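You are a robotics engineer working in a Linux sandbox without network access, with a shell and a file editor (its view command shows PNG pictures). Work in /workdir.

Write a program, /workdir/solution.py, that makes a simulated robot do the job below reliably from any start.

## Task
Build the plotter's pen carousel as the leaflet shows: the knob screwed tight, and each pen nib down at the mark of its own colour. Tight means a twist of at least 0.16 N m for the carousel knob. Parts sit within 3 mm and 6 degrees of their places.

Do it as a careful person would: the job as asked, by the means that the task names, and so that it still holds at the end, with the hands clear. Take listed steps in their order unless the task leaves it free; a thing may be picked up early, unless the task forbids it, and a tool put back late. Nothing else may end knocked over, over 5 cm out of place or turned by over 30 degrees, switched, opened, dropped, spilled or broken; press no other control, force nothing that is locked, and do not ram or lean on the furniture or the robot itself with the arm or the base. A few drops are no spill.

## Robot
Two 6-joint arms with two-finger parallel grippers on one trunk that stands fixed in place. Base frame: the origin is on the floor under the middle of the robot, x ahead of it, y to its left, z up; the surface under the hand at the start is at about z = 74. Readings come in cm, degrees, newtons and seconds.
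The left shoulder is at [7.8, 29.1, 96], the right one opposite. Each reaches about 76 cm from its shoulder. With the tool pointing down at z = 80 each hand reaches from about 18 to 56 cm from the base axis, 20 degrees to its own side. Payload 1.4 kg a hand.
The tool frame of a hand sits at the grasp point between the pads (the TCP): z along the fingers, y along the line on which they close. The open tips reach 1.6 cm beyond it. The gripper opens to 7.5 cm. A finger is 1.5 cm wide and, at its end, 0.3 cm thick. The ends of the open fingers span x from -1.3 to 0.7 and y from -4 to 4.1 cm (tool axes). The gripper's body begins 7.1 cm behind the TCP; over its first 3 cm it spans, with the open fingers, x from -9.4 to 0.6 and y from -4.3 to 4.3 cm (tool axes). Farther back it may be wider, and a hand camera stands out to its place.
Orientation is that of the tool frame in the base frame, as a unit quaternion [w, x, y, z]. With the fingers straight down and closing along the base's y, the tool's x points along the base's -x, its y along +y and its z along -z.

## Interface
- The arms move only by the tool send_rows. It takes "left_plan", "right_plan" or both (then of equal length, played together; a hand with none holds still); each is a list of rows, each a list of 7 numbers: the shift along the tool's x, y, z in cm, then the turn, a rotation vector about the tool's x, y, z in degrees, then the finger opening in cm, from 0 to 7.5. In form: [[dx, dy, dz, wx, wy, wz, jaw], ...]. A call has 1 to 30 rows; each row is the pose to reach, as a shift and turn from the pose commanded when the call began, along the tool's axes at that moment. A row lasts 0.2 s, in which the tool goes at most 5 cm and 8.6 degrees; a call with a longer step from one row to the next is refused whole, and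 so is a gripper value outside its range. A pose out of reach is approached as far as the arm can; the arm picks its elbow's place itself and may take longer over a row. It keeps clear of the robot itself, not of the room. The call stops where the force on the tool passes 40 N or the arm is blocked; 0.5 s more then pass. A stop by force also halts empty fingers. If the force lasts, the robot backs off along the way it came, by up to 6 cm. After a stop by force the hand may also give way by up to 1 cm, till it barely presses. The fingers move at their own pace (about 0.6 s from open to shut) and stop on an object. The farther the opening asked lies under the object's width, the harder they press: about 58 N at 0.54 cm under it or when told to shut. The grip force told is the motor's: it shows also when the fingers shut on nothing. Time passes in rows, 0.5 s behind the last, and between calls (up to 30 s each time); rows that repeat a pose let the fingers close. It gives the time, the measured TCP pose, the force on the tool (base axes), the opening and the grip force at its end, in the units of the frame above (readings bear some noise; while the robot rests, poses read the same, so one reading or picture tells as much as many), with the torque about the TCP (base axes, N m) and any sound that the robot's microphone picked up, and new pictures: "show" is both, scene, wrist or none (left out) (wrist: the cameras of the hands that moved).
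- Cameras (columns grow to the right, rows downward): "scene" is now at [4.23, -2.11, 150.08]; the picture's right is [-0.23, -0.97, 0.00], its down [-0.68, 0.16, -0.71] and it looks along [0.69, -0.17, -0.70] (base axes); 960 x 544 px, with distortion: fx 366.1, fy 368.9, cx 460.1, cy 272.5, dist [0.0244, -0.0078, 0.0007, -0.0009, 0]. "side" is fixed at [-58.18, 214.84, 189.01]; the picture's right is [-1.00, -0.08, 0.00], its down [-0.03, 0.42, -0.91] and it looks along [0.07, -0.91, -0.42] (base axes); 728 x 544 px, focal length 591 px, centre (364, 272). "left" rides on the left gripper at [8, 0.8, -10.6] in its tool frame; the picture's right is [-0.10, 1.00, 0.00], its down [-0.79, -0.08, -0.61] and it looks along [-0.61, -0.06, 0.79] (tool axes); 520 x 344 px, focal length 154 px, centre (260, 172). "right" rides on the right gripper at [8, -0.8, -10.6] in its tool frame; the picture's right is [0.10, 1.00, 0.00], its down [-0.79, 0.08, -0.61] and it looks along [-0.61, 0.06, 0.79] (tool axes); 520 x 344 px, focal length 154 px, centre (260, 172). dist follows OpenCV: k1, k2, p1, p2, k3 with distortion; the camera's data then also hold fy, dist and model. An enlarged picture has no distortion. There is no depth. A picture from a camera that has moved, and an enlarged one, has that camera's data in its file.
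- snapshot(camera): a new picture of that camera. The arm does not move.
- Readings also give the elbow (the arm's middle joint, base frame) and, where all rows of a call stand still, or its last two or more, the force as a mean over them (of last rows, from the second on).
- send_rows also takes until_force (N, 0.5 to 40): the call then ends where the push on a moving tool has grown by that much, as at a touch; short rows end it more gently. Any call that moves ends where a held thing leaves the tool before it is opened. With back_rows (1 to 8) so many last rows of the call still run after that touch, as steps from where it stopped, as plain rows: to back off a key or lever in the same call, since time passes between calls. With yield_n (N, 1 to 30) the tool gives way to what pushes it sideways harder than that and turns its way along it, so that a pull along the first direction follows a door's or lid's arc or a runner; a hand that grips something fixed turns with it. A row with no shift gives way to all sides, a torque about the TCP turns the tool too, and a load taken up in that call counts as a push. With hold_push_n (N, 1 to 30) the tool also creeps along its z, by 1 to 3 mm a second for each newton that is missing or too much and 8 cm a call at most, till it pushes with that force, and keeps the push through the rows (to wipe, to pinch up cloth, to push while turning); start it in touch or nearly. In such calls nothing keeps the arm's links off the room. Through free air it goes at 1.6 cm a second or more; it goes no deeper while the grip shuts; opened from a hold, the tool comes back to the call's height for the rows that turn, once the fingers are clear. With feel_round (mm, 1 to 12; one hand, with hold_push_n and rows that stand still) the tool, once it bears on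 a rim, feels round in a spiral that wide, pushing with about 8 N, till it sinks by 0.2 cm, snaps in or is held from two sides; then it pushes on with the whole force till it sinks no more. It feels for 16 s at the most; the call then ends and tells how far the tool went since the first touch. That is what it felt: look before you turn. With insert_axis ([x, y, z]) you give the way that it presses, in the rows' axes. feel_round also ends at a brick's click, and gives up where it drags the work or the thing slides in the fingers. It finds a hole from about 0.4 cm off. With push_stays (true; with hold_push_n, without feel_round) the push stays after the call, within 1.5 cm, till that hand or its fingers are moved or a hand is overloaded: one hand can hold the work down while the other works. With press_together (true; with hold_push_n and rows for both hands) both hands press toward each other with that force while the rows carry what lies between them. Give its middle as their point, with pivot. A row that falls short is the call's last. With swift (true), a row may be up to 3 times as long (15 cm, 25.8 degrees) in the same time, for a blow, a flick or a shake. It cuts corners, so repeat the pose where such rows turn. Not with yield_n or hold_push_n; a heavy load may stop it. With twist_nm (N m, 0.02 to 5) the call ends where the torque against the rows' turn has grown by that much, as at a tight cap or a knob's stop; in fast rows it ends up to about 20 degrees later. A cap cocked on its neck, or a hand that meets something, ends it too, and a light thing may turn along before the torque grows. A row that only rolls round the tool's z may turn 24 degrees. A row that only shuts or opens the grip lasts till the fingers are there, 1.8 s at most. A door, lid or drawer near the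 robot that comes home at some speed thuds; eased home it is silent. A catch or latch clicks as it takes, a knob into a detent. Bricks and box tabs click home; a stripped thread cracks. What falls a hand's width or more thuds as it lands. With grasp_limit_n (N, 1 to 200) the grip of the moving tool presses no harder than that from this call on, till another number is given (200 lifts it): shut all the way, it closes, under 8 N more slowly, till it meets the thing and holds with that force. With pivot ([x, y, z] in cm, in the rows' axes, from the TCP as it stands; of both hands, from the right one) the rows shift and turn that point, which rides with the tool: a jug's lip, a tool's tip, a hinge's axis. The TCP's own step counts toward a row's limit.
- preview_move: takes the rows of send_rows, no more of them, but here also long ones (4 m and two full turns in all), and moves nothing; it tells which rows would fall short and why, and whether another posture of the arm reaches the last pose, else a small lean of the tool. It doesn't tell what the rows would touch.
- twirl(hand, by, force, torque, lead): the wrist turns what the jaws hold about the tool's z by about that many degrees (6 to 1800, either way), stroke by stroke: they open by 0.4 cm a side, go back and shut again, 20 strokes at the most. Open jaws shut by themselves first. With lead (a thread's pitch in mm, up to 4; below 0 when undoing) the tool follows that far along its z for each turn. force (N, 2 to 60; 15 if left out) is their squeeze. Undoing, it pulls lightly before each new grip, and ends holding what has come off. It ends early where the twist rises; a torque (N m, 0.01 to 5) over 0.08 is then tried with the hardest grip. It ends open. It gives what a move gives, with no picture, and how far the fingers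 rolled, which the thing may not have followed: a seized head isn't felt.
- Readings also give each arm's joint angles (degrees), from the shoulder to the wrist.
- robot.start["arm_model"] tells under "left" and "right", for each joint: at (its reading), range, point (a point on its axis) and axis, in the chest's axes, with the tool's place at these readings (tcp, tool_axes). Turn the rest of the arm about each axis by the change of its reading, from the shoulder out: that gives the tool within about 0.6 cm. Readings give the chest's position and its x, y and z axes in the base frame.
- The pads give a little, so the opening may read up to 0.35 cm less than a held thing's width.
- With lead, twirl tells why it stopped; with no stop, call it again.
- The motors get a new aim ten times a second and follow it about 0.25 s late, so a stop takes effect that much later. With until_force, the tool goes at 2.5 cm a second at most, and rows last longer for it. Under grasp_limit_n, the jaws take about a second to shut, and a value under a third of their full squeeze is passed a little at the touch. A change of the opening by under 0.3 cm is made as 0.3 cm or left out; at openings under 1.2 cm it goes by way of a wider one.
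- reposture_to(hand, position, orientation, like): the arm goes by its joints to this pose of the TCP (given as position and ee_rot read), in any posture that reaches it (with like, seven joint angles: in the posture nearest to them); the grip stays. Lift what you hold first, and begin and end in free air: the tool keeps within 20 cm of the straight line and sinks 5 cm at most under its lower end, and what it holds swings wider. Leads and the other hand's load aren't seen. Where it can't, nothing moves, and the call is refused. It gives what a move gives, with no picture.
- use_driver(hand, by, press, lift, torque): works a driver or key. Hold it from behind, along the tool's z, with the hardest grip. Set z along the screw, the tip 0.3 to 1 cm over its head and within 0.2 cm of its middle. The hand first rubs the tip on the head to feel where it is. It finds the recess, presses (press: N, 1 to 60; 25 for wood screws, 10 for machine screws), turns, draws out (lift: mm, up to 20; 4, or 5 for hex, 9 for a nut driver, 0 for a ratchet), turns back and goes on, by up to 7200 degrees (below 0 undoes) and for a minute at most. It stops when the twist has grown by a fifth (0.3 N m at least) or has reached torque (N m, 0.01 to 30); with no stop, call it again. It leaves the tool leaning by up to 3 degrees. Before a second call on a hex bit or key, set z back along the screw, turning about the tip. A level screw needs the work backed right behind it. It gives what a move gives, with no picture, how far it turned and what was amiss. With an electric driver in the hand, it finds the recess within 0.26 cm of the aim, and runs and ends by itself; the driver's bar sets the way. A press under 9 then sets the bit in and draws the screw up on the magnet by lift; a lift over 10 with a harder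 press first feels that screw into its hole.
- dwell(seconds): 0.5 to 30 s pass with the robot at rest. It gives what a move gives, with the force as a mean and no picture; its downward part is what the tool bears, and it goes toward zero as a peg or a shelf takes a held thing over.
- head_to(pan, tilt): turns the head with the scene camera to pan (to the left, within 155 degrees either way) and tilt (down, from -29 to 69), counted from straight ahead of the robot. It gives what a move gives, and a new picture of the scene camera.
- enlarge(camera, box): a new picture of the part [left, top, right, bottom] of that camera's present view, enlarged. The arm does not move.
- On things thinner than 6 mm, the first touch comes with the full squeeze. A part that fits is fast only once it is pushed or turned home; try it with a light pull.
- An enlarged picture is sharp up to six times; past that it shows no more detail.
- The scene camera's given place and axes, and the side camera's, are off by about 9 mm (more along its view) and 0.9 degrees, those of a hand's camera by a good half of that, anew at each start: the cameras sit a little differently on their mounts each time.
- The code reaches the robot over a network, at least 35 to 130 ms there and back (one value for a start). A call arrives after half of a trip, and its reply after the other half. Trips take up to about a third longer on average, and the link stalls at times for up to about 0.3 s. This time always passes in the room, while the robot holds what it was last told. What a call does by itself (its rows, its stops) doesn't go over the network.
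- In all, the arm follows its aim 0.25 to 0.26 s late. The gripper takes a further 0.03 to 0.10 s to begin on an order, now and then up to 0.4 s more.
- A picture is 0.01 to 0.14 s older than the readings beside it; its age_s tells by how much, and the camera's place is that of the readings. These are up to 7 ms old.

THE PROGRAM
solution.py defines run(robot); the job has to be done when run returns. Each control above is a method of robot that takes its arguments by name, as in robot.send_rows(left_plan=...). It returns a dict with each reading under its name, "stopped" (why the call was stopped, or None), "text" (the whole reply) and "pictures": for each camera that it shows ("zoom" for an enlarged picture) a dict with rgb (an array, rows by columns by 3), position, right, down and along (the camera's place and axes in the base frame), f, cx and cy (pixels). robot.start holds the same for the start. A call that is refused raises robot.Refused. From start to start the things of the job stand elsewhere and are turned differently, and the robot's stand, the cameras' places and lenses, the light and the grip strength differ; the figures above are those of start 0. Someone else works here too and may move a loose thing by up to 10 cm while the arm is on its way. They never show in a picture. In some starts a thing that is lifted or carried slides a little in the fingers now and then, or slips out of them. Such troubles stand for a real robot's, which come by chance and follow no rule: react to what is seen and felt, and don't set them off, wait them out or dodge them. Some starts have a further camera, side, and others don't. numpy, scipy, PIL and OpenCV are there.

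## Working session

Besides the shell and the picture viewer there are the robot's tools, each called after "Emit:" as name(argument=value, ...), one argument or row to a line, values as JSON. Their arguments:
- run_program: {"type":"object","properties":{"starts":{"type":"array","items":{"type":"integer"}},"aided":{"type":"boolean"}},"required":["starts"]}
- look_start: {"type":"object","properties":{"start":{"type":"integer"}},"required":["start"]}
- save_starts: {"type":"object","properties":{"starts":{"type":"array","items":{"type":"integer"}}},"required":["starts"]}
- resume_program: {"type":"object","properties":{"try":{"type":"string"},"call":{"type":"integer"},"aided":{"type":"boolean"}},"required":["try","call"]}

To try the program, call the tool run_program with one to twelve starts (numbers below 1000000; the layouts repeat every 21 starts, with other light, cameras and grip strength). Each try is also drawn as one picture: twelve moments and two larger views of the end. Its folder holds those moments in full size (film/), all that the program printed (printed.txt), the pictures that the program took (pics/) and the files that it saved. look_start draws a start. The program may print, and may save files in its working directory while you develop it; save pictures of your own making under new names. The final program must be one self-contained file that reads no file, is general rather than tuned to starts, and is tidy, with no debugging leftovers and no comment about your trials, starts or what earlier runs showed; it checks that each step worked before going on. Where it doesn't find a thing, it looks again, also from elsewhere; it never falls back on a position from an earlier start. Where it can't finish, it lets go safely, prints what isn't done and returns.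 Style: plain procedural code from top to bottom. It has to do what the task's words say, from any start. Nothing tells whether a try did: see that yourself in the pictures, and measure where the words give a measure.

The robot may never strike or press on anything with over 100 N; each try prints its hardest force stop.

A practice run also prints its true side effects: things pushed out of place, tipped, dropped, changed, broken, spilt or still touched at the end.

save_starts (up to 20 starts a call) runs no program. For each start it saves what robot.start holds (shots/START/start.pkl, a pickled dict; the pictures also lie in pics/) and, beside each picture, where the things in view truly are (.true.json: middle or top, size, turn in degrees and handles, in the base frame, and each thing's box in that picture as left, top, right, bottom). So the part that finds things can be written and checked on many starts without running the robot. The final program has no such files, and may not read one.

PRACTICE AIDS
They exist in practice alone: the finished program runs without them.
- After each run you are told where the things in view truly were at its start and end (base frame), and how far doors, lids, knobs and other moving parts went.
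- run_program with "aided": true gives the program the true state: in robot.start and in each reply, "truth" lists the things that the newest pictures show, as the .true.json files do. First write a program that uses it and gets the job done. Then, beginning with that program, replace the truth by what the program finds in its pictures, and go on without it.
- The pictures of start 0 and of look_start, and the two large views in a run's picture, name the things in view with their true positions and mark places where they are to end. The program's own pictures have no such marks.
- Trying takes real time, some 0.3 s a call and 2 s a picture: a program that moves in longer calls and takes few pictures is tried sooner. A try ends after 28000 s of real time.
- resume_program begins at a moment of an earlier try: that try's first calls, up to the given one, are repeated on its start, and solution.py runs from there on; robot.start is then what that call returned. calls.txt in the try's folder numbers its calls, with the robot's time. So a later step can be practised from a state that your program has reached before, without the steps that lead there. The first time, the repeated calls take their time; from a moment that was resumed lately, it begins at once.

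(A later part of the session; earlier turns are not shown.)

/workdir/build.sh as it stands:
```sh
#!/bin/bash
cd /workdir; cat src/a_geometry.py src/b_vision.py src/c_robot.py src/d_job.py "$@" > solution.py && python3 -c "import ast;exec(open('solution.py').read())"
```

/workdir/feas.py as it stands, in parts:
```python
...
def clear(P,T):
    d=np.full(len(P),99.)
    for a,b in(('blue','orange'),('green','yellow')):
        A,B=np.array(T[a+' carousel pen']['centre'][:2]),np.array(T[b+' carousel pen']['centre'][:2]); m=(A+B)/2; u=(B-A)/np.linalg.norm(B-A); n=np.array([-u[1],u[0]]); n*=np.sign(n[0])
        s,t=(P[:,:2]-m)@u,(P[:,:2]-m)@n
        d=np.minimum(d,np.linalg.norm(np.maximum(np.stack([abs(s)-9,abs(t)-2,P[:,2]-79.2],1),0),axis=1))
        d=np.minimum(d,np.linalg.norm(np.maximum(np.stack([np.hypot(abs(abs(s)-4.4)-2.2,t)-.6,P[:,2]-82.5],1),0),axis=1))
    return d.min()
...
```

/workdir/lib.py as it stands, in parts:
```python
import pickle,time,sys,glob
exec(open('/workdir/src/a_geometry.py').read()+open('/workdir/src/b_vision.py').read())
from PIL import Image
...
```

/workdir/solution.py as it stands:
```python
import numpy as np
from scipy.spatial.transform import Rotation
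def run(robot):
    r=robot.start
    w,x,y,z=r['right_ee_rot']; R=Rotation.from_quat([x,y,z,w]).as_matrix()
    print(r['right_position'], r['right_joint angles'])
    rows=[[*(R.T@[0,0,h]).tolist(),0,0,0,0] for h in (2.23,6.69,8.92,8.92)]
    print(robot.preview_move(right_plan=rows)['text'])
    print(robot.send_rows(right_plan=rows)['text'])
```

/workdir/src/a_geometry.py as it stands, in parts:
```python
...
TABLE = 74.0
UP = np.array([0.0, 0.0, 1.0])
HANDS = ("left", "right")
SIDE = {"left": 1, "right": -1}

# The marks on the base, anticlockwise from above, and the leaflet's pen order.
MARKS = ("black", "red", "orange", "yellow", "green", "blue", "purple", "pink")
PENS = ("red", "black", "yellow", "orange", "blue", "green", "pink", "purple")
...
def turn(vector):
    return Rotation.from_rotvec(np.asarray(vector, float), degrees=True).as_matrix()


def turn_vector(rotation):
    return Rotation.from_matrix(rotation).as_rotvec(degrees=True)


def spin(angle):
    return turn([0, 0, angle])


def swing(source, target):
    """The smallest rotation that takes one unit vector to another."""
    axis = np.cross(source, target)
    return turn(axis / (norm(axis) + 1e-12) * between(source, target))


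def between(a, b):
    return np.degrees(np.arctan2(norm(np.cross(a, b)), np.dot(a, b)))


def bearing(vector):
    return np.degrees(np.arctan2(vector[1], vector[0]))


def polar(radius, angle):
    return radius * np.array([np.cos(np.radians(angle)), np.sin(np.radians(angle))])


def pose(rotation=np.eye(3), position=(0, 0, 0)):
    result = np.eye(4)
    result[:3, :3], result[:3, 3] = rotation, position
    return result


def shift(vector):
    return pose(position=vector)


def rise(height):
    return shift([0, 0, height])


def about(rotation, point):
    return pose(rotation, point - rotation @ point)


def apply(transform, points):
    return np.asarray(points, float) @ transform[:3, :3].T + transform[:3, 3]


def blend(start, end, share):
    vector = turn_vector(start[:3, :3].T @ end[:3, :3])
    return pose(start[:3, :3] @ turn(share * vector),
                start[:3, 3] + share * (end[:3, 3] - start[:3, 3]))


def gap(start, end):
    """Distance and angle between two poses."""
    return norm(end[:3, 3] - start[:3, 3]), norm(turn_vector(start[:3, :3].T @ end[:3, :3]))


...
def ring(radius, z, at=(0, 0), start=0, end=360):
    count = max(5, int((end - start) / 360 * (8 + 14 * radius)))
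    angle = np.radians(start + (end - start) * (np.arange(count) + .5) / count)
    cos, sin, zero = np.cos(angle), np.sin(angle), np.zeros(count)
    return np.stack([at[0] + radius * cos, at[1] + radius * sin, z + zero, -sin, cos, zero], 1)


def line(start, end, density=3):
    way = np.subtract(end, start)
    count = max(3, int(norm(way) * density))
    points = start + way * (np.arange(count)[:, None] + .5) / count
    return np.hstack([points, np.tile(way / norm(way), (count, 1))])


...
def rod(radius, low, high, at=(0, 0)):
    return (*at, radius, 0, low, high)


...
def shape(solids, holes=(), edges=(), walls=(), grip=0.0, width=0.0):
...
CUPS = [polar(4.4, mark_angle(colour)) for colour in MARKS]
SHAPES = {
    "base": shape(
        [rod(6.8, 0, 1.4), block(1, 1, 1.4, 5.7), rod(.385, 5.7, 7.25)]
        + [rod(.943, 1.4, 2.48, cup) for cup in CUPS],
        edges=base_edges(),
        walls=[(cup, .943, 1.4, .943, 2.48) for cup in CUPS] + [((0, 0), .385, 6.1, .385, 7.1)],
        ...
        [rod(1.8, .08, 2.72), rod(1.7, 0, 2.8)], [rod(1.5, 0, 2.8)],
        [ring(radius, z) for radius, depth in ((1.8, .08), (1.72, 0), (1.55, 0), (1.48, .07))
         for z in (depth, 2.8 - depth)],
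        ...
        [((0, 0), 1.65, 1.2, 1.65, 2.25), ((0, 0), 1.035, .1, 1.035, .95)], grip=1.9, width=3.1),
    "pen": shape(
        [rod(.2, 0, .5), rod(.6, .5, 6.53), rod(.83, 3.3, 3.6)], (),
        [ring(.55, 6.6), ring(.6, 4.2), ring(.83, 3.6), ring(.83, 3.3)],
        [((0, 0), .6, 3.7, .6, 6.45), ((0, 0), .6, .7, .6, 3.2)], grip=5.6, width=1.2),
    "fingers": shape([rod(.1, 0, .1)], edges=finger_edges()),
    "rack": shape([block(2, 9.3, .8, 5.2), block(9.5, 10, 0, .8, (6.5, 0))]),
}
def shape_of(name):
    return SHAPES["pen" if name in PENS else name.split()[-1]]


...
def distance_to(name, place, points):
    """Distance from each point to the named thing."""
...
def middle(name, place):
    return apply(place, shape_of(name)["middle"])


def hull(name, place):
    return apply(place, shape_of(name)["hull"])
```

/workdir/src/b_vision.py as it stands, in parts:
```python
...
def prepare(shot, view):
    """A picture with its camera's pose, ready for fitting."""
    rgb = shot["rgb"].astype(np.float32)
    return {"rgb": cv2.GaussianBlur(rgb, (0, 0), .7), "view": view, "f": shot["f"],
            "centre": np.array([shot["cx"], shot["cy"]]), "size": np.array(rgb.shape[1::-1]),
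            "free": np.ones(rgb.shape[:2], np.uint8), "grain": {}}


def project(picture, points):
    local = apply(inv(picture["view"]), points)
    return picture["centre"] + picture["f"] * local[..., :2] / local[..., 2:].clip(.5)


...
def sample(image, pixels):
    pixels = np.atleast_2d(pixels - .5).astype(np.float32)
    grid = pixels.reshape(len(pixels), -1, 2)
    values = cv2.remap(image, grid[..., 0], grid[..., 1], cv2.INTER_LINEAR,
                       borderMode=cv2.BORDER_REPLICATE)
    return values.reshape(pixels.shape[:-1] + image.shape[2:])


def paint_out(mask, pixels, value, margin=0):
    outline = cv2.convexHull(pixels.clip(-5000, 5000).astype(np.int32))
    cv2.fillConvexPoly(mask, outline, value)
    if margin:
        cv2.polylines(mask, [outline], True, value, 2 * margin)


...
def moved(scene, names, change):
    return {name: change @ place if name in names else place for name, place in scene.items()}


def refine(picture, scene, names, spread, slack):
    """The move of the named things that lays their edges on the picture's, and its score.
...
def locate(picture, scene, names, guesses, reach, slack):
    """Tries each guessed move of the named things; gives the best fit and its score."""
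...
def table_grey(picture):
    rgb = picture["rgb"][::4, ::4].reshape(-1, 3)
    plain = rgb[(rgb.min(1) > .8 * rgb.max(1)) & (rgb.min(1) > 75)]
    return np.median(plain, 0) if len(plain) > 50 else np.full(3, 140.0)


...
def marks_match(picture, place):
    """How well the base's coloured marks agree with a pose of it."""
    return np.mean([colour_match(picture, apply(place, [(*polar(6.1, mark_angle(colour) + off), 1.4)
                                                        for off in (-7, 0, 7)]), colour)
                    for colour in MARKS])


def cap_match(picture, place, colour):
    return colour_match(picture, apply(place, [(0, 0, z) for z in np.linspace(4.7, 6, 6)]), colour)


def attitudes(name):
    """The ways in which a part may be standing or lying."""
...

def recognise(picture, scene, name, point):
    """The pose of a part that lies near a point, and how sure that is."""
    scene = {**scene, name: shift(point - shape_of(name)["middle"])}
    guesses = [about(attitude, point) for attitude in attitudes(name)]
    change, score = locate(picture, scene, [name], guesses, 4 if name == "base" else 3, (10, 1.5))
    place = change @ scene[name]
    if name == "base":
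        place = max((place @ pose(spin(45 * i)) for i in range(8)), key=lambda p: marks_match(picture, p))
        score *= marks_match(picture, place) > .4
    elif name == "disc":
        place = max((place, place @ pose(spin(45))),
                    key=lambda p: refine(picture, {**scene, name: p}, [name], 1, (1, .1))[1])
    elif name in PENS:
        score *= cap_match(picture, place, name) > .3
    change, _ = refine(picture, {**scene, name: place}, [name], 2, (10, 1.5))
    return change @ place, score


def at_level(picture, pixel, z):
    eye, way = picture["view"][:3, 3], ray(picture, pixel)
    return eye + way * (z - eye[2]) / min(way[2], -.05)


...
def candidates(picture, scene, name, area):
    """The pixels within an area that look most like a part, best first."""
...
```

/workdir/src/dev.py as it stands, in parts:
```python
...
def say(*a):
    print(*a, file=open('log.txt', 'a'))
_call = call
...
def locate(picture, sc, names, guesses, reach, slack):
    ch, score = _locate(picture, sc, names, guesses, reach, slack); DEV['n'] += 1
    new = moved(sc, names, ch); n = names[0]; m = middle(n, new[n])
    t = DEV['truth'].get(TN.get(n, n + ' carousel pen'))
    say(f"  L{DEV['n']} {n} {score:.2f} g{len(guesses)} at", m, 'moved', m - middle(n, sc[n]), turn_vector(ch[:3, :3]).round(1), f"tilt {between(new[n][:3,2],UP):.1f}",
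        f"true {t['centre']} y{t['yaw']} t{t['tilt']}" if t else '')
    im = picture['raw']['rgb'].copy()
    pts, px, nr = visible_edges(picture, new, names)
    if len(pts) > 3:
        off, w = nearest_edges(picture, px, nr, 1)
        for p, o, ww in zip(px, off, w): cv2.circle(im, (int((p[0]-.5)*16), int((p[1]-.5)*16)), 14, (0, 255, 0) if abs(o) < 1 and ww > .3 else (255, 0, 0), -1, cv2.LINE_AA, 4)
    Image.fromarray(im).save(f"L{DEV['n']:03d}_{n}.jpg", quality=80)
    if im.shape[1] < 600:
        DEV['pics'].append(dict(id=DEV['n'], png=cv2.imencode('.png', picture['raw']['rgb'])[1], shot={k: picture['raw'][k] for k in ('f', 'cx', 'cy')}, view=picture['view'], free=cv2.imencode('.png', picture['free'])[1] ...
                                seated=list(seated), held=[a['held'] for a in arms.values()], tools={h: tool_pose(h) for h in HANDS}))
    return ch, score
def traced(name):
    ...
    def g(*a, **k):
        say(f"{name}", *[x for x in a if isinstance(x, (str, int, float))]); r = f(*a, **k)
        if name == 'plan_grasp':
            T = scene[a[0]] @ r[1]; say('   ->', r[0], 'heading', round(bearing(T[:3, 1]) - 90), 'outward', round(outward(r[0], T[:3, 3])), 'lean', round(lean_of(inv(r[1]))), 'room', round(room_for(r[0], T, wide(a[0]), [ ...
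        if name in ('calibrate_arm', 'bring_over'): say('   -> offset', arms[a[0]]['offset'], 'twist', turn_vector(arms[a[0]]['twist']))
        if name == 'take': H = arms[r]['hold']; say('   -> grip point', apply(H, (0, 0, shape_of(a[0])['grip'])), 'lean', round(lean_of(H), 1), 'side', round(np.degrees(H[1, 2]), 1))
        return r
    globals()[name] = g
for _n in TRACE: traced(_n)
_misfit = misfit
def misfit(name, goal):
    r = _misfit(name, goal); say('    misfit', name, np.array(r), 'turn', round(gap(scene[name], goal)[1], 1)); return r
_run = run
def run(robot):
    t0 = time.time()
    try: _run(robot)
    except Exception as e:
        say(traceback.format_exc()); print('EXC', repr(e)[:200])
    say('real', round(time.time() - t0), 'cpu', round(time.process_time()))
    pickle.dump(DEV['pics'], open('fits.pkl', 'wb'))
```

View /workdir/pics/a.png

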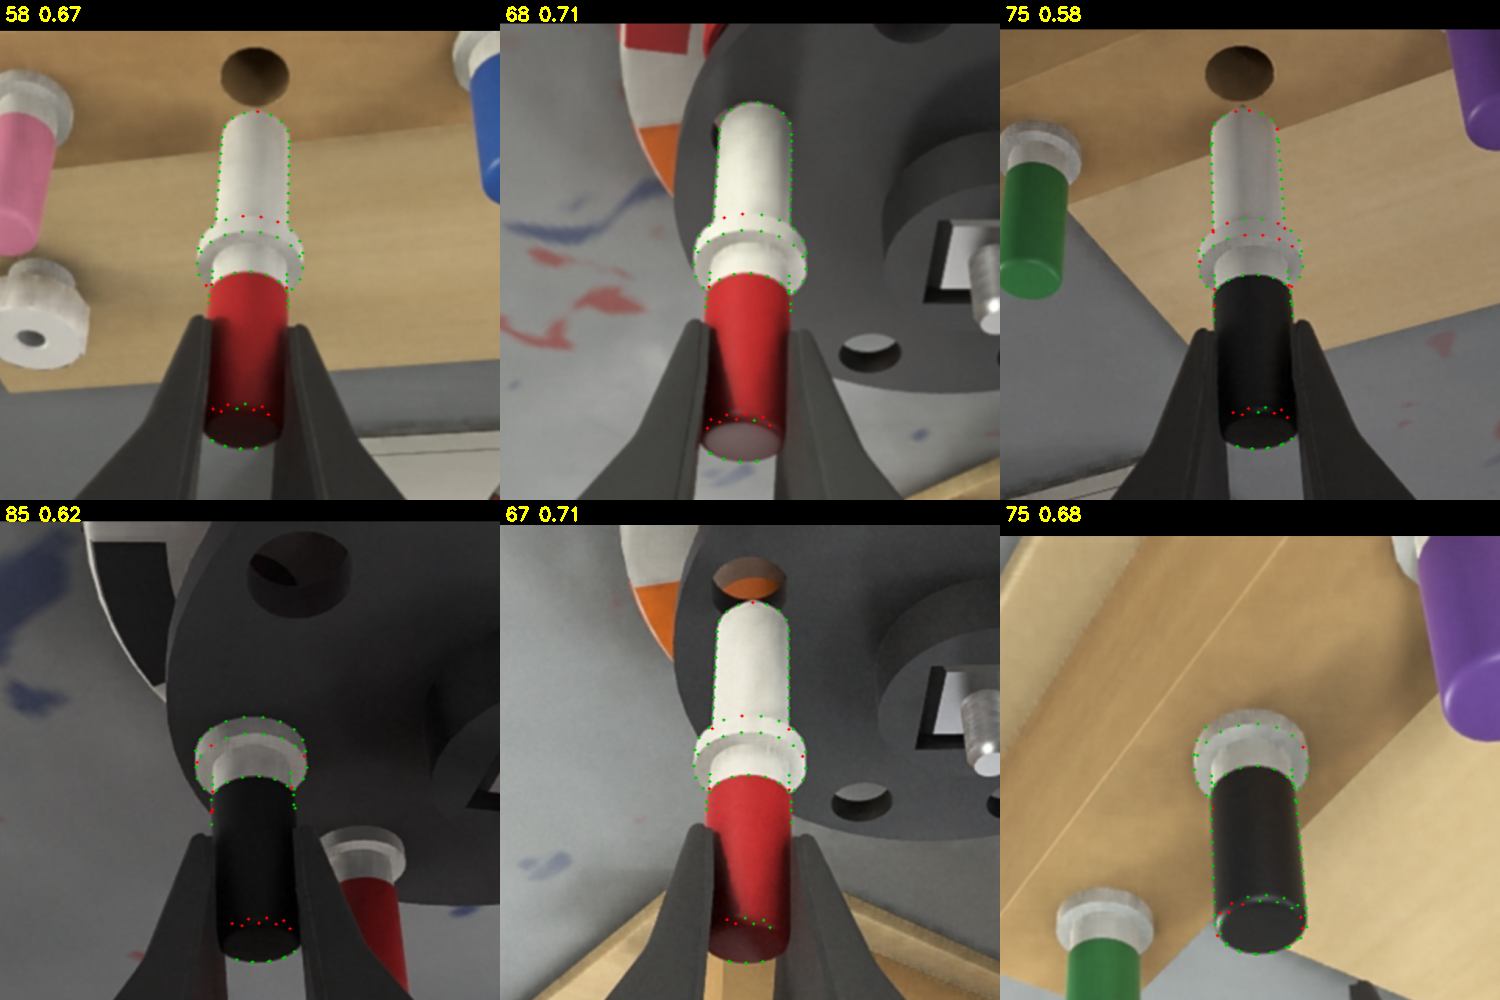

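```bash
cd /workdir && cp -r src old/src_v1 && python3 - <<'E'
s=open('src/a_geometry.py').read()
old=s[s.index('    "pen": shape('):s.index('    "fingers": shape(')]
new='''    "pen": shape(
        [rod(.2, 0, .8), rod(.582, .8, 4.23), rod(.61, 4.23, 6.55), rod(.83, 3.33, 3.64)], (),
        [ring(.54, 6.6), ring(.61, 6.55), ring(.61, 4.23), ring(.83, 3.64), ring(.83, 3.33), ring(.582, .8)],
        [((0, 0), .61, 4.3, .61, 6.45), ((0, 0), .582, 3.7, .582, 4.1), ((0, 0), .582, .9, .582, 3.2)],
        grip=5.6, width=1.2),
'''
s=s.replace(old,new)
s=s.replace("((1.8, .08), (1.72, 0), (1.55, 0), (1.48, .07))","((1.8, .08), (1.72, 0), (1.55, 0), (1.474, .08))")
open('src/a_geometry.py','w').write(s)

s=open('src/b_vision.py').read()
old=s[s.index('def recognise('):s.index('def at_level(')]
new='''def best_spin(picture, place):
    """The number of eighths of a turn that brings the base's marks into line."""
    return max(range(8), key=lambda i: marks_match(picture, place @ pose(spin(45 * i))))


def recognise(picture, scene, names, point):
    """The move that takes a part, with what sits on it, to its look-alike near a point, and its score."""
    name = names[0]
    start = shift(point - shape_of(name)["middle"]) @ inv(scene[name])
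    guesses = [about(attitude, point) for attitude in attitudes(name)]
    change, score = locate(picture, moved(scene, names, start), names, guesses,
                           4 if name == "base" else 3, (10, 1.5))
    place = change @ start @ scene[name]
    if name == "base":
        place = place @ pose(spin(45 * best_spin(picture, place)))
        score *= marks_match(picture, place) > .3
    elif name == "disc":
        place = max((place, place @ pose(spin(45))),
                    key=lambda p: refine(picture, {**scene, name: p}, names, 1, (1, .1))[1])
    elif name == "tube" and place[2, 2] < 0:
        place = place @ about(turn([180, 0, 0]), SHAPES["tube"]["middle"])
    elif name in PENS:
        score *= cap_match(picture, place, name) > .3
    change = place @ inv(scene[name])
    return refine(picture, moved(scene, names, change), names, 2, (10, 1.5))[0] @ change, score


'''
s=s.replace(old,new)
open('src/b_vision.py','w').write(s)
E
cat > src/c_robot.py <<'E'

# --------------------------------------------------------------- the robot

state = {}      # the robot, its lenses, the head's view and its last overview
readings = {}   # the robot's newest readings
arms = {}       # for each hand: its calibration, its jaw and what it holds
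scene = {}      # where each thing is
seated = []     # the base and the parts that sit on it

PAD = np.array([0, 0, .9])      # the point between the fingertips that takes a part
FINGER = [(.55, 1.55, .3), (-.55, 1.55, .3), (-1.5, .6, .4), (.6, -.4, .6), (-2.6, -.9, .6),
          (.6, -3.4, 1.9), (-5.6, -3.5, .6), (.6, -6, 2.8), (-9.4, -5.4, 1), (-9.4, -7, 2.8)]


def call(control, **arguments):
    reply = getattr(state["robot"], control)(**arguments)
    readings.update(reply)
    follow_hands()
    return reply


def follow_hands():
    for hand, arm in arms.items():
        if arm["held"]:
            scene[arm["held"]] = tool_pose(hand) @ arm["hold"]


def read_pose(hand):
    w, x, y, z = readings[hand + "_ee_rot"]
    return pose(Rotation.from_quat([x, y, z, w]).as_matrix(), readings[hand + "_position"])


def tool_pose(hand):
    """Where the tool is: its reading, with the error that its camera has shown."""
    return shift(arms[hand]["offset"]) @ read_pose(hand) @ pose(arms[hand]["twist"])


def as_read(hand, goal):
    return shift(-arms[hand]["offset"]) @ goal @ pose(arms[hand]["twist"].T)


def correct_tool(hand, change):
    true, read = change @ tool_pose(hand), read_pose(hand)
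    arms[hand].update(offset=true[:3, 3] - read[:3, 3], twist=read[:3, :3].T @ true[:3, :3])
    follow_hands()


def pointing(heading, pitch):
    """A tool that points down, its fingertips pitched toward the heading."""
    return spin(heading) @ turn([0, 180 - pitch, 0])


def from_shoulder(hand, point):
    return point[:2] - np.array([6, 30 * SIDE[hand]])


def outward(hand, point):
    return bearing(from_shoulder(hand, point))


def aside(hand, goal):
    """How far the tool is turned away from the arm's own direction."""
    return abs((bearing(goal[:3, 1]) - 90 - outward(hand, goal[:3, 3]) + 180) % 360 - 180)


def reachable(hand, goal):
    """Whether the arm's joints can take a pose with some travel to spare."""
    goal = as_read(hand, goal)
    wrist = apply(goal, (-4.4, 0, -16.63)) - (6, 30 * SIDE[hand], 96)
    local = spin(-bearing(wrist)) @ goal[:3, :3]
    pitch = np.degrees(np.arctan2(local[0, 2], local[2, 2])) % 360
    local = turn([0, -pitch, 0]) @ local
    sway = np.degrees(np.arctan2(-local[1, 2], local[2, 2]))
    roll = bearing((turn([-sway, 0, 0]) @ local)[:, 0])
    up, out = np.array([wrist[2], norm(wrist[:2]) - 2]) - polar(7.4, pitch)
    span = np.hypot(up, out)
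    bend = np.degrees(np.arccos(np.clip((span ** 2 - 26.4 ** 2 - 25.22 ** 2) / (2 * 26.4 * 25.22), -1, 1)))
    shoulder = bearing((up, out)) - bearing((26.4, 0) + polar(25.22, bend))
    flex = pitch - shoulder - bend - 13.76
    return span < 50.4 and bend < 155 and shoulder > -80 and max(abs(flex), abs(sway), abs(roll) - 30) < 83


def within_reach(hand, goal):
    """A pose on the way, drawn toward the shoulder as far as the arm needs."""
    inward = -np.array([*polar(1, outward(hand, goal[:3, 3])), 0])
    options = (shift(inward * step) @ goal for step in range(9))
    return next((option for option in options if reachable(hand, option)), goal)


def finger_points(jaw, sides=(-1, 1)):
    return np.array([(x, side * (jaw / 2 + out), z)
                     for side in sides for x, z, thick in FINGER for out in (0, thick)])


def camera_points(hand):
    """The corners of the hand's camera and points on its stalk, in the tool's frame."""
    cube = [(a, b, c - 1.25) for a in (-1.25, 0, 1.25) for b in (-1.25, 1.25) for c in (-1.25, 1.25)]
    cube = apply(arms[hand]["mount"], cube)
    return np.vstack([cube, np.linspace((-1.4, 0, -12), cube.mean(0), 7)])


def clearance(points, ignore):
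    """The least distance of the points from the things on the table and the tote to their left."""
    room = np.full(points.shape[:-1], 99.0)
    for name, place in scene.items():
        if name not in ignore:
            room = np.minimum(room, distance_to(name, place, points))
    if "left rack" in scene:
        beside = scene["left rack"][1, 3] + 15 - points[..., 1]
        room = np.minimum(room, np.maximum(beside, points[..., 2] - TABLE - 7))
    return room.min(-1)


def room_for(hand, goal, jaw, ignore):
    """The room round the fingers and the camera with the tool at a pose."""
    fingers, camera = apply(goal, finger_points(jaw)), apply(goal, camera_points(hand))
    racks = [name for name in scene if "rack" in name]
    return min(clearance(fingers, ignore + racks) + .5, clearance(fingers + UP * 2, ignore) + .5,
               clearance(camera, ignore), camera[:, 2].min() - TABLE)


def glide(hand, goals, jaw=None, stride=3.0, **options):
    """Moves the tool through the poses, starting and ending gently; tells what stopped it."""
    arm, path, last = arms[hand], [], tool_pose(hand)
    arm["jaw"] = arm["jaw"] if jaw is None else jaw
    for goal in goals:
        distance, angle = gap(last, goal)
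        count = int(np.ceil(max(distance / stride, angle / 5.2)))
        path += [blend(last, goal, (1 - np.cos(np.pi * (i + 1) / count)) / 2) for i in range(count)]
        last = goal
    path, origin = path + [last], read_pose(hand)
    for first in range(0, len(path), 30):
        steps = [inv(origin) @ as_read(hand, place) for place in path[first:first + 30]]
        rows = [[*step[:3, 3].tolist(), *turn_vector(step[:3, :3]).tolist(), float(arm["jaw"])]
                for step in steps]
        reply = call("send_rows", **{hand + "_plan": rows}, **options)
        origin = origin @ steps[-1]
        if reply["stopped"] or gap(read_pose(hand), origin)[0] > 3.5:
            return reply["stopped"] or "it fell short"
    return None


def move(hand, *goals, **options):
    stopped = glide(hand, goals, **options)
    if stopped:
        raise RuntimeError(f"the {hand} hand did not get there: {stopped}")


def settle(hand, goal, **options):
    """Moves the tool to a pose and takes up what the soft joints leave over."""
    for _ in range(3):
        move(hand, goal, **options)
        distance, angle = gap(tool_pose(hand), goal)
        if distance < .15 and angle < .7:
            return


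def travel(hand, goal, jaw=None):
    """Moves the tool to a pose by the lowest way that clears everything."""
    start, arm = tool_pose(hand), arms[hand]
    body = [finger_points(7.5), finger_points(readings[hand + "_opening"]), camera_points(hand)]
    if arm["held"]:
        body.append(hull(arm["held"], arm["hold"]))
    for level in min(start[2, 3], goal[2, 3]) + np.arange(0, 20, 1.5):
        ends = [within_reach(hand, rise(level - end[2, 3]) @ end) if level > end[2, 3] else end
                for end in (start, goal)]
        swept = np.vstack([apply(blend(*ends, share), np.vstack(body)) for share in np.linspace(0, 1, 40)])
        if clearance(swept, [arm["held"]]) > 1.8 and swept[:, 2].min() > TABLE + 1.5:
            break
    if level > start[2, 3]:
        move(hand, ends[0])
    move(hand, ends[1], goal, jaw=jaw)


def set_jaw(hand, jaw, **options):
    arms[hand]["jaw"] = jaw
    call("send_rows", **{hand + "_plan": [[0, 0, 0, 0, 0, 0, float(jaw)]] * 3}, **options)


def park(hand):
    goal = pose(pointing(55 * SIDE[hand], 10), (19, 51 * SIDE[hand], 100))
    if gap(tool_pose(hand), goal)[0] > 5:
        travel(hand, goal)


def make_way_for(hand):
    park("left" if hand == "right" else "right")


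# ----------------------------------------------------------------- looking

def title(name):
    return name + " pen" if name in PENS else name


def camera_view(shot):
    axes = np.stack([shot["right"], shot["down"], shot["along"]], 1)
    return pose(Rotation.from_matrix(axes).as_matrix(), shot["position"])


def photograph(camera, points, margin):
    """An enlarged picture that holds the points, with a margin round them."""
    view = state["head"] if camera == "scene" else tool_pose(camera) @ arms[camera]["mount"]
    lens = dict(state["lenses"][camera], view=view)
    pixels, size = project(lens, points).clip(0, lens["size"]), lens["size"]
    spare = margin * lens["f"] / norm(points - view[:3, 3], axis=1).min()
    half = size * np.clip(((np.ptp(pixels, axis=0) / 2 + spare) / size).max(), 1 / 12, .5)
    centre = ((pixels.min(0) + pixels.max(0)) / 2).clip(half, size - half)
    box = np.hstack([centre - half, centre + half]).round().astype(int).tolist()
    picture = prepare(call("enlarge", camera=camera, box=box)["pictures"]["zoom"], view)
    if camera != "scene":
        for side in (-1, 1):
            finger = apply(tool_pose(camera), finger_points(readings[camera + "_opening"], [side]))
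            paint_out(picture["free"], project(picture, finger), 0, 3)
    return picture


def depth_guesses(picture, point, depths):
    way = point - picture["view"][:3, 3]
    return [shift(way / norm(way) * depth) for depth in depths]


def look_at(hand, names, reach, turns=((0, 0, 0),)):
    """The move of the named things to where a hand's camera sees them, and its score."""
    name, place = names[0], scene[names[0]]
    picture, point = photograph(hand, hull(name, place), reach + .3), middle(name, place)
    steps = int(min(reach, 2.5) / .8)
    spins = [turn(place[:3, 2] * angle) for angle in ((0, 10, -10) if name == "knob" else (0,))]
    guesses = [deeper @ about(turn(vector) @ spun, point) for vector in turns for spun in spins
               for deeper in depth_guesses(picture, point, .8 * np.arange(-steps, steps + 1))]
    change, score = locate(picture, scene, names, guesses, reach, (4, reach))
    if name in PENS:
        score *= cap_match(picture, change @ place, name) > .15
    elif name == "base" and reach > 2:
        score *= best_spin(picture, change @ place) == 0
    return change, score


def calibrate_camera(hand):
    """Finds from the fingertips how the hand's camera sits on its mount."""
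    for x, y, heading in ((31, 18, -55), (31, 26, -80), (33, 30, 0)):
        travel(hand, pose(pointing(heading * SIDE[hand], 0), (x, y * SIDE[hand], TABLE + 13)), 7.5)
        fingers = {"fingers": tool_pose(hand)}
        picture = photograph(hand, apply(tool_pose(hand), SHAPES["fingers"]["edges"][:, :3]), 1.4)
        picture["free"][:] = 1
        guesses = depth_guesses(picture, tool_pose(hand)[:3, 3], np.arange(-1.75, 1.8, .25))
        change, score = locate(picture, fingers, ["fingers"], guesses, 1.5, (.3, .5))
        if score > .55:
            arms[hand].update(mount=inv(tool_pose(hand)) @ inv(change) @ picture["view"], calibrated=True)
            return
    raise RuntimeError(f"the {hand} camera does not show its fingertips")


def reading_error(name, change):
    """A small sideways move of a thing at rest is put down to the arm's readings: the shift that undoes it."""
    away = (middle(name, change @ scene[name]) - middle(name, scene[name])) * (1, 1, 0)
    return shift(-away * (norm(away) < 3.5))


def sight_base(hand, reach):
    """Looks at the carousel, which stands level on the table, and corrects the hand's pose by it."""
    names = [name for name in seated if name in ("base", "disc")]
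    change, score = look_at(hand, names, reach)
    if score < .5:
        wider = look_at(hand, names, 4, [(0, 0, yaw) for yaw in range(-18, 19, 6)])
        change, score = max((change, score), wider, key=lambda fit: fit[1])
    if score < .4:
        raise RuntimeError("the base is not where it was")
    seen = change @ scene["base"]
    level = rise(TABLE - seen[2, 3]) @ about(swing(seen[:3, 2], UP), seen[:3, 3])
    level = reading_error("base", level @ change) @ level
    scene.update(moved(scene, seated, level @ change))
    correct_tool(hand, level)


def sight_part(hand, name, reach):
    """Updates the place of a part, loose or held, from a hand's camera."""
    change, score = look_at(hand, [name], reach)
    if score < .45:
        leans = [(*polar(tilt, angle), 0) for tilt in (9, 20) for angle in range(0, 360, 60)]
        wider = look_at(hand, [name], 2.2 if name in PENS else 3, [(0, 0, 0)] + leans)
        change, score = max((change, score), wider, key=lambda fit: fit[1])
    if score < .33:
        raise RuntimeError(f"the {title(name)} is not where it was")
    if arms[hand]["held"] == name:
        arms[hand]["hold"] = inv(tool_pose(hand)) @ change @ scene[name]
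    elif reach > 2:
        error = reading_error(name, change)
        correct_tool(hand, error)
        change = error @ change
    scene[name] = change @ scene[name]


def view_carousel(hand):
    """Takes a hand to where its camera shows the whole carousel, and looks at it."""
    make_way_for(hand)
    if not arms[hand]["calibrated"]:
        calibrate_camera(hand)
    centre = scene["base"][:3, 3]
    heading, back = outward(hand, centre), max(4, norm(from_shoulder(hand, centre)) - 50)
    travel(hand, pose(pointing(heading, 25), (*(centre[:2] - polar(back, heading)), TABLE + 15)), 7.5)
    sight_base(hand, 3)


def resting(picture, name, place):
    """Slides a pose along the line of sight until the part rests on what is under it."""
    lowest = hull(name, place)[:, 2].min()
    if name in PENS and place[2, 2] > .9:
        floor = TABLE + 1.9
    else:
        floor = TABLE if name == "base" else TABLE + .4
    way = middle(name, place) - picture["view"][:3, 3]
    place = shift(way * (floor - lowest) / way[2]) @ place
    if place[2, 2] > .995 and name != "disc" or name == "base":
        place = about(swing(place[:3, 2], UP), middle(name, place)) @ place
    return place


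def search(camera, names):
    """Looks for the named parts all over a camera's view; gives those it did not find."""
    area = np.array([(20, -72, 76), (73, -72, 76), (73, 38, 76), (20, 38, 76)], float)
    overview, close_ups, missing = photograph(camera, area, 2), [], list(names)
    if camera == "scene":
        state["overview"] = overview
    for name in names:
        group = [part for part in seated if part != "tube"] if name == "base" else [name]
        known = {other: place for other, place in scene.items() if other not in missing + group}
        trial, best = {**known, **{part: scene.get(part, np.eye(4)) for part in group}}, (None, .33)
        for pixel in candidates(overview, known, name, area):
            point = at_level(overview, pixel, TABLE + (5.5 if name in PENS else 2))
            fitting = [picture for picture in close_ups
                       if (abs(project(picture, point) / picture["size"] - .5) < (.36, .22)).all()]
            close_ups += [] if fitting else [photograph(camera, point[None], 9)]
            picture = (fitting or close_ups)[-1]
            change, score = recognise(picture, trial, group, point)
            if score > best[1]:
                best = resting(picture, name, change @ trial[name]), score
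            if score > .48:
                break
        if best[0] is not None:
            if name == "base":
                scene.update(moved(scene, seated, best[0] @ inv(trial[name])))
            scene[name] = best[0]
            missing.remove(name)
    return missing


def survey(names):
    """Finds the named parts anew, with the head turned this way and that."""
    for hand in HANDS:
        park(hand)
    for pan, tilt in ((-12, 59), (-35, 55), (12, 55)):
        state["head"] = camera_view(call("head_to", pan=pan, tilt=tilt)["pictures"]["scene"])
        names = search("scene", names)
        if not names:
            return
    raise RuntimeError("not found: " + ", ".join(map(title, names)))


def place_racks():
    """Each rack, with its board behind it, lies under its row of four pens."""
    feet = np.array(sorted((scene[name][:3, 3] for name in PENS), key=lambda foot: foot[1]))
    for hand, row in (("right", feet[:4]), ("left", feet[4:])):
        scene[hand + " rack"] = pose(spin(bearing(row[-1] - row[0]) - 90), (*row.mean(0)[:2], TABLE))


def free_spot(wish, radius, ignore):
    """The point nearest to a wish at which the table is bare for a radius around."""
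    picture = state["overview"]
    rgb = picture["rgb"] / table_grey(picture)
    bare = (rgb.min(2) > .8 * rgb.max(2)) & (rgb.min(2) > .55)
    patch = np.array([(*polar(share * radius, angle), 0) for share in (.3, .7, 1) for angle in range(0, 360, 15)])
    steps = sorted(((x, y) for x in range(-8, 9) for y in range(-14, 15)), key=lambda step: np.hypot(*step))
    for step in steps:
        spot = np.array([*np.add(wish, step), TABLE])
        if (clearance(spot + patch, ignore) > 1
                and sample(bare.astype(np.float32), project(picture, spot + patch)).mean() > .85):
            return spot
    raise RuntimeError("no free room on the table")
E
cat > src/d_job.py <<'E'

# ----------------------------------------------------- taking and putting down

def seat_of(name):
    """Where a part belongs in the base's frame, and how far above that it first meets the others."""
    if name in PENS:
        return (*CUPS[MARKS.index(name)], 1.5), 3.3
    return {"tube": ((0, 0, 1.4), 4.5), "disc": ((0, 0, 4.2), 1.7), "knob": ((0, 0, 6.0), 1.3)}[name]


def wide(name):
    """The jaw's opening for going round a part."""
    return min(7.5, shape_of(name)["width"] + (1.6 if name in PENS else 2.6))


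def grips(hand, name):
    return abs(readings[hand + "_opening"] - shape_of(name)["width"]) < .55


def lean_of(hold):
    """The tool's pitch at which a held part stands upright."""
    return np.degrees(np.arctan2(-hold[0, 2], -hold[2, 2]))


def grasp_pose(name, rotation):
    """The tool's pose, turned as little as may be from a rotation, with its fingers square to a part."""
    place, closing = scene[name], rotation[:, 1]
    if name == "base":
        across = max((place[:3, :3] @ spin(90 * i)[:, 0] for i in range(4)), key=closing.dot)
    else:
        across = closing - place[:3, 2] * (closing @ place[:3, 2])
    rotation = swing(closing, across / norm(across)) @ rotation
    goal = pose(rotation, apply(place, (0, 0, shape_of(name)["grip"])) - rotation @ PAD)
    tips = apply(goal, finger_points(wide(name)))
    return rise(max(0, hull(name, place)[:, 2].min() + .2 - tips[:, 2].min())) @ goal


def can_fit(hand, name, lean):
    """Whether the arm could set a part in that it holds at this lean."""
    if name == "base":
        return True
    if abs(lean) > (3 if name == "knob" else 65):
        return False
    point = apply(scene["base"], seat_of(name)[0]) + UP * shape_of(name)["grip"]
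    goals = (pose(pointing(outward(hand, point) + off, lean), point) for off in (0, -40, 40))
    return any(reachable(hand, goal) and reachable(hand, rise(8) @ goal) for goal in goals)


def plan_grasp(name, hands):
    """The hand and the tool's rotation that take a part with the most room."""
    point, options = middle(name, scene[name]), []
    for hand in hands:
        for heading in outward(hand, point) + np.arange(-84, 85, 6):
            for pitch in range(-30, 51, 5):
                rotation = pointing(heading, pitch)
                goal = grasp_pose(name, rotation)
                if (between(rotation[:, 1], goal[:3, 1]) < (4 if name == "base" else 28)
                        and reachable(hand, goal) and reachable(hand, rise(7) @ goal)):
                    lean = lean_of(inv(goal) @ scene[name])
                    merit = (min(room_for(hand, goal, wide(name), [name]), 2.2) + .6 * can_fit(hand, name, lean)
                             - .004 * aside(hand, goal) - .015 * abs(lean - (0 if name == "knob" else 20)))
                    options.append((merit, hand, goal[:3, :3]))
    if not options:
        raise RuntimeError(f"the {title(name)} is out of reach")
    return max(options, key=lambda option: option[0])[1:]


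def sight(hand, name, reach):
    if name == "base":
        sight_base(hand, reach)
    else:
        sight_part(hand, name, reach)


def reach_for(name):
    """Brings a hand's open fingers round a part, by eye; gives the hand."""
    hand, rotation = plan_grasp(name, HANDS)
    make_way_for(hand)
    travel(hand, rise(6) @ grasp_pose(name, rotation), 7.5)
    sight(hand, name, 2.2)
    if not reachable(hand, rise(6) @ grasp_pose(name, rotation)):
        rotation = plan_grasp(name, [hand])[1]
        travel(hand, rise(6) @ grasp_pose(name, rotation))
        sight(hand, name, 2.2)
    settle(hand, rise(2.8) @ grasp_pose(name, rotation), jaw=wide(name), stride=1.5)
    sight(hand, name, .7)
    settle(hand, rise(2.6) @ grasp_pose(name, rotation))
    settle(hand, grasp_pose(name, rotation), stride=1.5)
    return hand


def take(name):
    """Grips a part and lifts it clear; gives the hand that holds it."""
    hand = reach_for(name)
    set_jaw(hand, 0, grasp_limit_n=45 if name == "base" else 30)
    if not grips(hand, name):
        raise RuntimeError(f"the fingers missed the {title(name)}")
    hold = inv(tool_pose(hand)) @ scene[name]
    arms[hand].update(held=name, hold=shift([0, -apply(hold, (0, 0, shape_of(name)["grip"]))[1], 0]) @ hold)
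    way = scene[name][:3, 2] * 4.6 if name in PENS and scene[name][2, 2] > .9 else UP * 2
    move(hand, shift(way) @ tool_pose(hand), stride=1)
    sight_part(hand, name, .8)
    return hand


def holder(name):
    return next((hand for hand in HANDS if arms[hand]["held"] == name), None)


def plan_put(hand, places, height):
    """Of several poses for the held part, the one that suits the arm best, if any does."""
    arm, options = arms[hand], []
    for place in places:
        goal = place @ inv(arm["hold"])
        if reachable(hand, goal) and reachable(hand, rise(height) @ goal):
            room = room_for(hand, goal, shape_of(arm["held"])["width"] + 1, [arm["held"], "base"])
            if room > .55:
                options.append((min(room, 1.8) - .01 * aside(hand, goal), place))
    return max(options, key=lambda option: option[0])[1] if options else None


def all_round(position, step=6):
    return [pose(spin(angle), position) for angle in range(0, 360, step)]


def let_go(hand):
    """Opens the fingers a little and lifts them off what they held."""
    arms[hand]["held"] = None
    set_jaw(hand, min(7.5, readings[hand + "_opening"] + 1.3))
    move(hand, rise(3.5) @ tool_pose(hand), stride=1.5)


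def set_down(hand, place):
    """Lowers the held part until it bears on the table, and lets go."""
    arm = arms[hand]
    travel(hand, rise(2) @ place @ inv(arm["hold"]))
    sight_part(hand, arm["held"], .8)
    settle(hand, rise(1) @ place @ inv(arm["hold"]))
    glide(hand, [rise(-.8) @ place @ inv(arm["hold"])], stride=.3, until_force=8)
    let_go(hand)


def stage(hand):
    """Sets the held part down near the arm, so that it can be taken better: upright, or top outward."""
    arm, options = arms[hand], []
    name, hold = arm["held"], arm["hold"]
    spot = free_spot((33, 30 * SIDE[hand]), 6, [name])
    away = np.array([*polar(1, outward(hand, spot)), 0])
    for heading in outward(hand, spot) + np.arange(-110, 111, 10):
        for pitch in [np.clip(lean_of(hold), -30, 47), *range(-30, 48, 7)]:
            place = pose(pointing(heading, pitch)) @ hold
            if place[2, 2] > .99:
                place = pose(swing(place[:3, 2], UP)) @ place
            place = shift(spot - (*middle(name, place)[:2], hull(name, place)[:, 2].min())) @ place
            goal, tilt = place @ inv(hold), between(place[:3, 2], UP)
            if reachable(hand, goal) and reachable(hand, rise(4) @ goal):
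                stands = tilt < 30 and name not in PENS
                merit = 200 - tilt if stands else -abs(tilt - 90) - .3 * between(place[:3, 2], away)
                room = room_for(hand, goal, wide(name), [name])
                options.append((merit + 20 * min(room, 1.5) - .02 * aside(hand, goal), place))
    if not options:
        raise RuntimeError(f"the {title(name)} cannot be set down")
    place = max(options, key=lambda option: option[0])[1]
    set_down(hand, place)
    scene[name] = place


# ------------------------------------------------------------------ the job

def bring_base():
    """Stands the base where both hands reach all of it."""
    spot = free_spot((35, -6), 8, ["base"])
    hand = holder("base") or take("base")
    place = plan_put(hand, all_round(spot), 2)
    if place is None:
        raise RuntimeError("the base cannot be brought nearer")
    set_down(hand, place)
    sight_base(hand, 1.5)


def misfit(name):
    """How far a part lies beside its seat, how far above it, and how far it leans."""
    away = scene[name][:3, 3] - apply(scene["base"], seat_of(name)[0])
    return norm(away[:2]), away[2], between(scene[name][:3, 2], UP)


def is_seated(name, slack=.25):
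    beside, above, lean = misfit(name)
    return beside < slack + .1 and abs(above) < slack and lean < 5


def look_again(hand, name):
    """Looks at the carousel and at a part by it; gives the part's misfit."""
    sight_base(hand, .6)
    sight_part(hand, name, .6)
    return misfit(name)


def over_seat(hand, seat, height):
    """The tool's pose that holds its part at a height over a seat."""
    return rise(height) @ scene["base"] @ seat @ inv(arms[hand]["hold"])


def plan_seat(hand):
    """The seat, turned as suits the arm best, for the held part; None if it has to be taken anew."""
    name = arms[hand]["held"]
    if name == "knob" and abs(lean_of(arms[hand]["hold"])) > 4:
        return None
    seats = all_round(seat_of(name)[0], 90 if name == "disc" else 6)
    place = plan_put(hand, [scene["base"] @ seat for seat in seats], approach(name))
    return None if place is None else inv(scene["base"]) @ place


def approach(name):
    """The height over its seat at which a part is clear of all else on the carousel."""
    return seat_of(name)[1] + (4.8 if name in PENS else 2.8)


def line_up(hand, seat):
    """Brings the held part exactly over its seat, by eye."""
    name = arms[hand]["held"]
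    height = seat_of(name)[1] + .4
    for _ in range(6):
        settle(hand, over_seat(hand, seat, height), stride=1.5)
        beside, above, lean = look_again(hand, name)
        twist = gap(scene[name], scene["base"] @ seat)[1] if name == "disc" else 0
        if beside < .08 and abs(above - height) < .25 and max(lean, twist) < 1.2:
            return


def lower(hand, seat):
    """Lowers the held part by stages; tells whether it went all the way."""
    name = arms[hand]["held"]
    entry, last = seat_of(name)[1], misfit(name)[1]
    end, force = (.8 if name == "knob" else 0), 8
    for _ in range(8):
        height = entry - .9 if last > entry - .4 else last - 1.9
        glide(hand, [over_seat(hand, seat, max(height, end - .2))], stride=.4, until_force=force)
        above = look_again(hand, name)[1]
        if above < end + .15:
            return True
        if above > last - .25:
            if force > 20 or (force > 8 and above > entry - .6):
                return False
            force += 7
        last = above
    return False


def insert(name):
    """Takes a part, anew if need be, and lowers it into its seat; gives the hand, which still grips it."""
    for _ in range(5):
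        hand = holder(name) or take(name)
        seat = plan_seat(hand)
        if seat is not None:
            break
        stage(hand)
    else:
        raise RuntimeError(f"no grip was found that suits the {title(name)}")
    travel(hand, over_seat(hand, seat, approach(name)))
    sight_base(hand, 2)
    sight_part(hand, name, .8)
    settle(hand, over_seat(hand, seat, approach(name)))
    for _ in range(3):
        line_up(hand, seat)
        if lower(hand, seat):
            return hand
        move(hand, rise(seat_of(name)[1] + .6 - misfit(name)[1]) @ tool_pose(hand), stride=.6)
        look_again(hand, name)
    raise RuntimeError(f"the {title(name)} does not go in")


def on_stud():
    beside, above, lean = misfit("knob")
    return beside < .35 and above < 1.1 and lean < 5


def tighten(hand):
    """Screws the knob down its stud until the twist has reached the torque."""
    arms[hand]["held"] = None
    for _ in range(7):
        reply = call("twirl", hand=hand, by=720, lead=1.25, force=15, torque=KNOB_TORQUE)
        arms[hand]["jaw"] = readings[hand + "_opening"]
        above = look_again(hand, "knob")[1]
        if not on_stud():
            raise RuntimeError("the knob came off its stud")
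        if "rose to the torque" in (reply["stopped"] or "") and above < .15:
            return
        heading = bearing(tool_pose(hand)[:3, 1]) - 90
        settle(hand, grasp_pose("knob", pointing(heading, 0)), stride=1)
    raise RuntimeError("the knob does not come tight")


def fit_part(name):
    """Sets a part in, lets go of it and checks that it sits in its place."""
    if name == "knob":
        hand = reach_for(name) if on_stud() and not holder(name) else insert(name)
        tighten(hand)
    elif is_seated(name) and not holder(name):
        return
    else:
        hand = insert(name)
    let_go(hand)
    look_again(hand, name)
    if not is_seated(name):
        raise RuntimeError(f"the {title(name)} does not sit in its place")


def withdraw(hand):
    """Lifts a hand out of the work, with the part that it still holds."""
    arm = arms[hand]
    if arm["held"] and not grips(hand, arm["held"]):
        arm["held"] = None
    if not arm["held"]:
        set_jaw(hand, min(7.5, readings[hand + "_opening"] + 1.3))
    if tool_pose(hand)[2, 3] < TABLE + 18:
        glide(hand, [within_reach(hand, rise(3) @ tool_pose(hand))], stride=1)


def find_again(name):
    """After a mishap: clears the hands away and finds the carousel and the part anew."""
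    for hand in HANDS:
        withdraw(hand)
    if holder("base"):
        return
    survey(["base"])
    free = [hand for hand in HANDS if not arms[hand]["held"]]
    for hand in free:
        view_carousel(hand)
    if name == "base" or holder(name):
        return
    scene[name] = scene["base"] @ shift(seat_of(name)[0])
    change, score = look_at(free[-1], [name], 1.6)
    scene[name] = change @ scene[name]
    if score < .45 or misfit(name)[0] > 1:
        survey([name])


def do_step(name):
    """Does one step of the leaflet, trying again after a mishap."""
    for attempt in range(TRIES):
        try:
            if attempt:
                find_again(name)
            if name == "base":
                for hand in HANDS if not attempt else ():
                    view_carousel(hand)
                bring_base()
            else:
                fit_part(name)
                seated.append(name)
            return
        except (RuntimeError, state["robot"].Refused) as trouble:
            print(f"{title(name)}: {trouble}")
    raise RuntimeError(f"the {title(name)} could not be set in place")


def begin(robot):
    state.update(robot=robot, lenses={})
    for record in (readings, arms, scene, seated):
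        record.clear()
    readings.update(robot.start)
    seated.append("base")
    for camera in ("scene",) + HANDS:
        shot = robot.start["pictures"][camera]
        state["lenses"][camera] = prepare(shot, camera_view(shot))
    for hand in HANDS:
        arms[hand] = {"mount": inv(read_pose(hand)) @ state["lenses"][hand]["view"], "calibrated": False,
                      "offset": np.zeros(3), "twist": np.eye(3), "jaw": 7.5, "held": None, "hold": None}


def run(robot):
    begin(robot)
    survey(("base", "disc") + PENS + ("knob", "tube"))
    place_racks()
    for name in ("base", "tube", "disc", "knob") + PENS:
        do_step(name)
    for hand in HANDS:
        park(hand)
E
python3 - <<'E'
s=open('/workdir/src/a_geometry.py').read()
s=s.replace('''SIDE = {"left": 1, "right": -1}
''','''SIDE = {"left": 1, "right": -1}
KNOB_TORQUE = .24   # N m; tight is 0.16
TRIES = 6           # for each step
''')
open('/workdir/src/a_geometry.py','w').write(s)
s=open('/workdir/src/dev.py').read()
s=s.replace("T = scene[a[0]] @ r[1];","T = grasp_pose(a[0], r[1]);").replace("round(lean_of(inv(r[1])))","round(lean_of(inv(T) @ scene[a[0]]))")
s=s.replace("('calibrate_arm', 'bring_over')","('view_carousel', 'line_up')")
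s=s.replace('''def misfit(name, goal):
    r = _misfit(name, goal); say('    misfit', name, np.array(r), 'turn', round(gap(scene[name], goal)[1], 1)); return r''','''def look_again(hand, name):
    r = _misfit(hand, name); say('    misfit', name, np.array(r)); return r
_print = print
def print(*a, **k):
    _print(*a, **k)
    if 'file' not in k: say('PRINT', *a)''').replace("_misfit = misfit","_misfit = look_again")
s=s.replace("for _n in TRACE:","for _n in 'survey calibrate_camera view_carousel plan_grasp take set_down insert line_up lower let_go stage tighten find_again do_step'.split():")
s=s.replace("png=cv2.imencode('.png', picture['raw']['rgb'])[1]","png=cv2.imencode('.jpg', picture['raw']['rgb'], [1, 96])[1]")
s=s.replace("print(*a, file=open('log.txt', 'a'))","__import__('builtins').print(*a, file=open('log.txt', 'a'))")
s=s.replace("    say('real',","    say('clock', readings['clock'], 'real',")
open('/workdir/src/dev.py','w').write(s)
E
./build.sh src/dev.py; cat t_head.py
```

```text
import pickle,time,sys
exec(open('src/a_geometry.py').read()+open('src/b_vision.py').read())
from PIL import Image
np.set_printoptions(precision=2,suppress=True,linewidth=200)
def view(c): return pose(Rotation.from_matrix(np.stack([c['right'],c['down'],c['along']],1)).as_matrix(),c['position'])
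AREA=np.array([(24,-70,76),(72,-70,76),(72,38,76),(24,38,76)],float)
TN={'base':'carousel base','disc':'guide disc','tube':'spacer tube','knob':'carousel knob'}
for s in (1,3,7,11,13,16):
    LOG,PP=pickle.load(open(f'runs/007_start{s}/log.pkl','rb'))
    T={t['name']:t for l in LOG for t in l[1].get('truth',[]) or []}
    over=prepare(PP['over'],view(PP['over'])); close=[prepare(c,view(c)) for k,c in PP.items() if k[:2]=='h_']
    scene={}; print('start',s)
    for name in ('base','disc')+PENS+('knob','tube'):
        t=T[TN.get(name,name+' carousel pen')]; t0=time.time(); out=[]
        for px in candidates(over,scene,name,AREA):
            p=at_level(over,px,81.2 if name in PENS else 76)
            if name in PENS: p=p-[0,0,2]
            c=min(close,key=lambda c:np.abs(project(c,p)/c['size']-.5).max())
            if np.abs(project(c,p)/c['size']-.5).max()>.45: out.append('out'); continue
            pl,sc=recognise(c,scene,name,p); out.append(round(float(sc),2))
            if sc>.38: scene[name]=pl; break
        if name in scene and (name not in PENS or s==1 or out[0]=='out' or out[0]<.5): print('  ',name,out,middle(name,pl)-t['centre'],'tilt',round(between(pl[:3,2],UP)),t['tilt'],'yaw',round((bearing(pl[:3,0])-t['yaw']+180)%360-180),round(time.time()-t0,1))
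        elif name not in scene: print('  ',name,out,'MISSING')
```

```bash
cd /workdir && sed -i 's/group = \[part for part in seated if part != "tube"\] if name == "base" else \[name\]/group = list(seated) if name == "base" else [name]/' src/c_robot.py && ./build.sh src/dev.py
```

```text
(no output)
```

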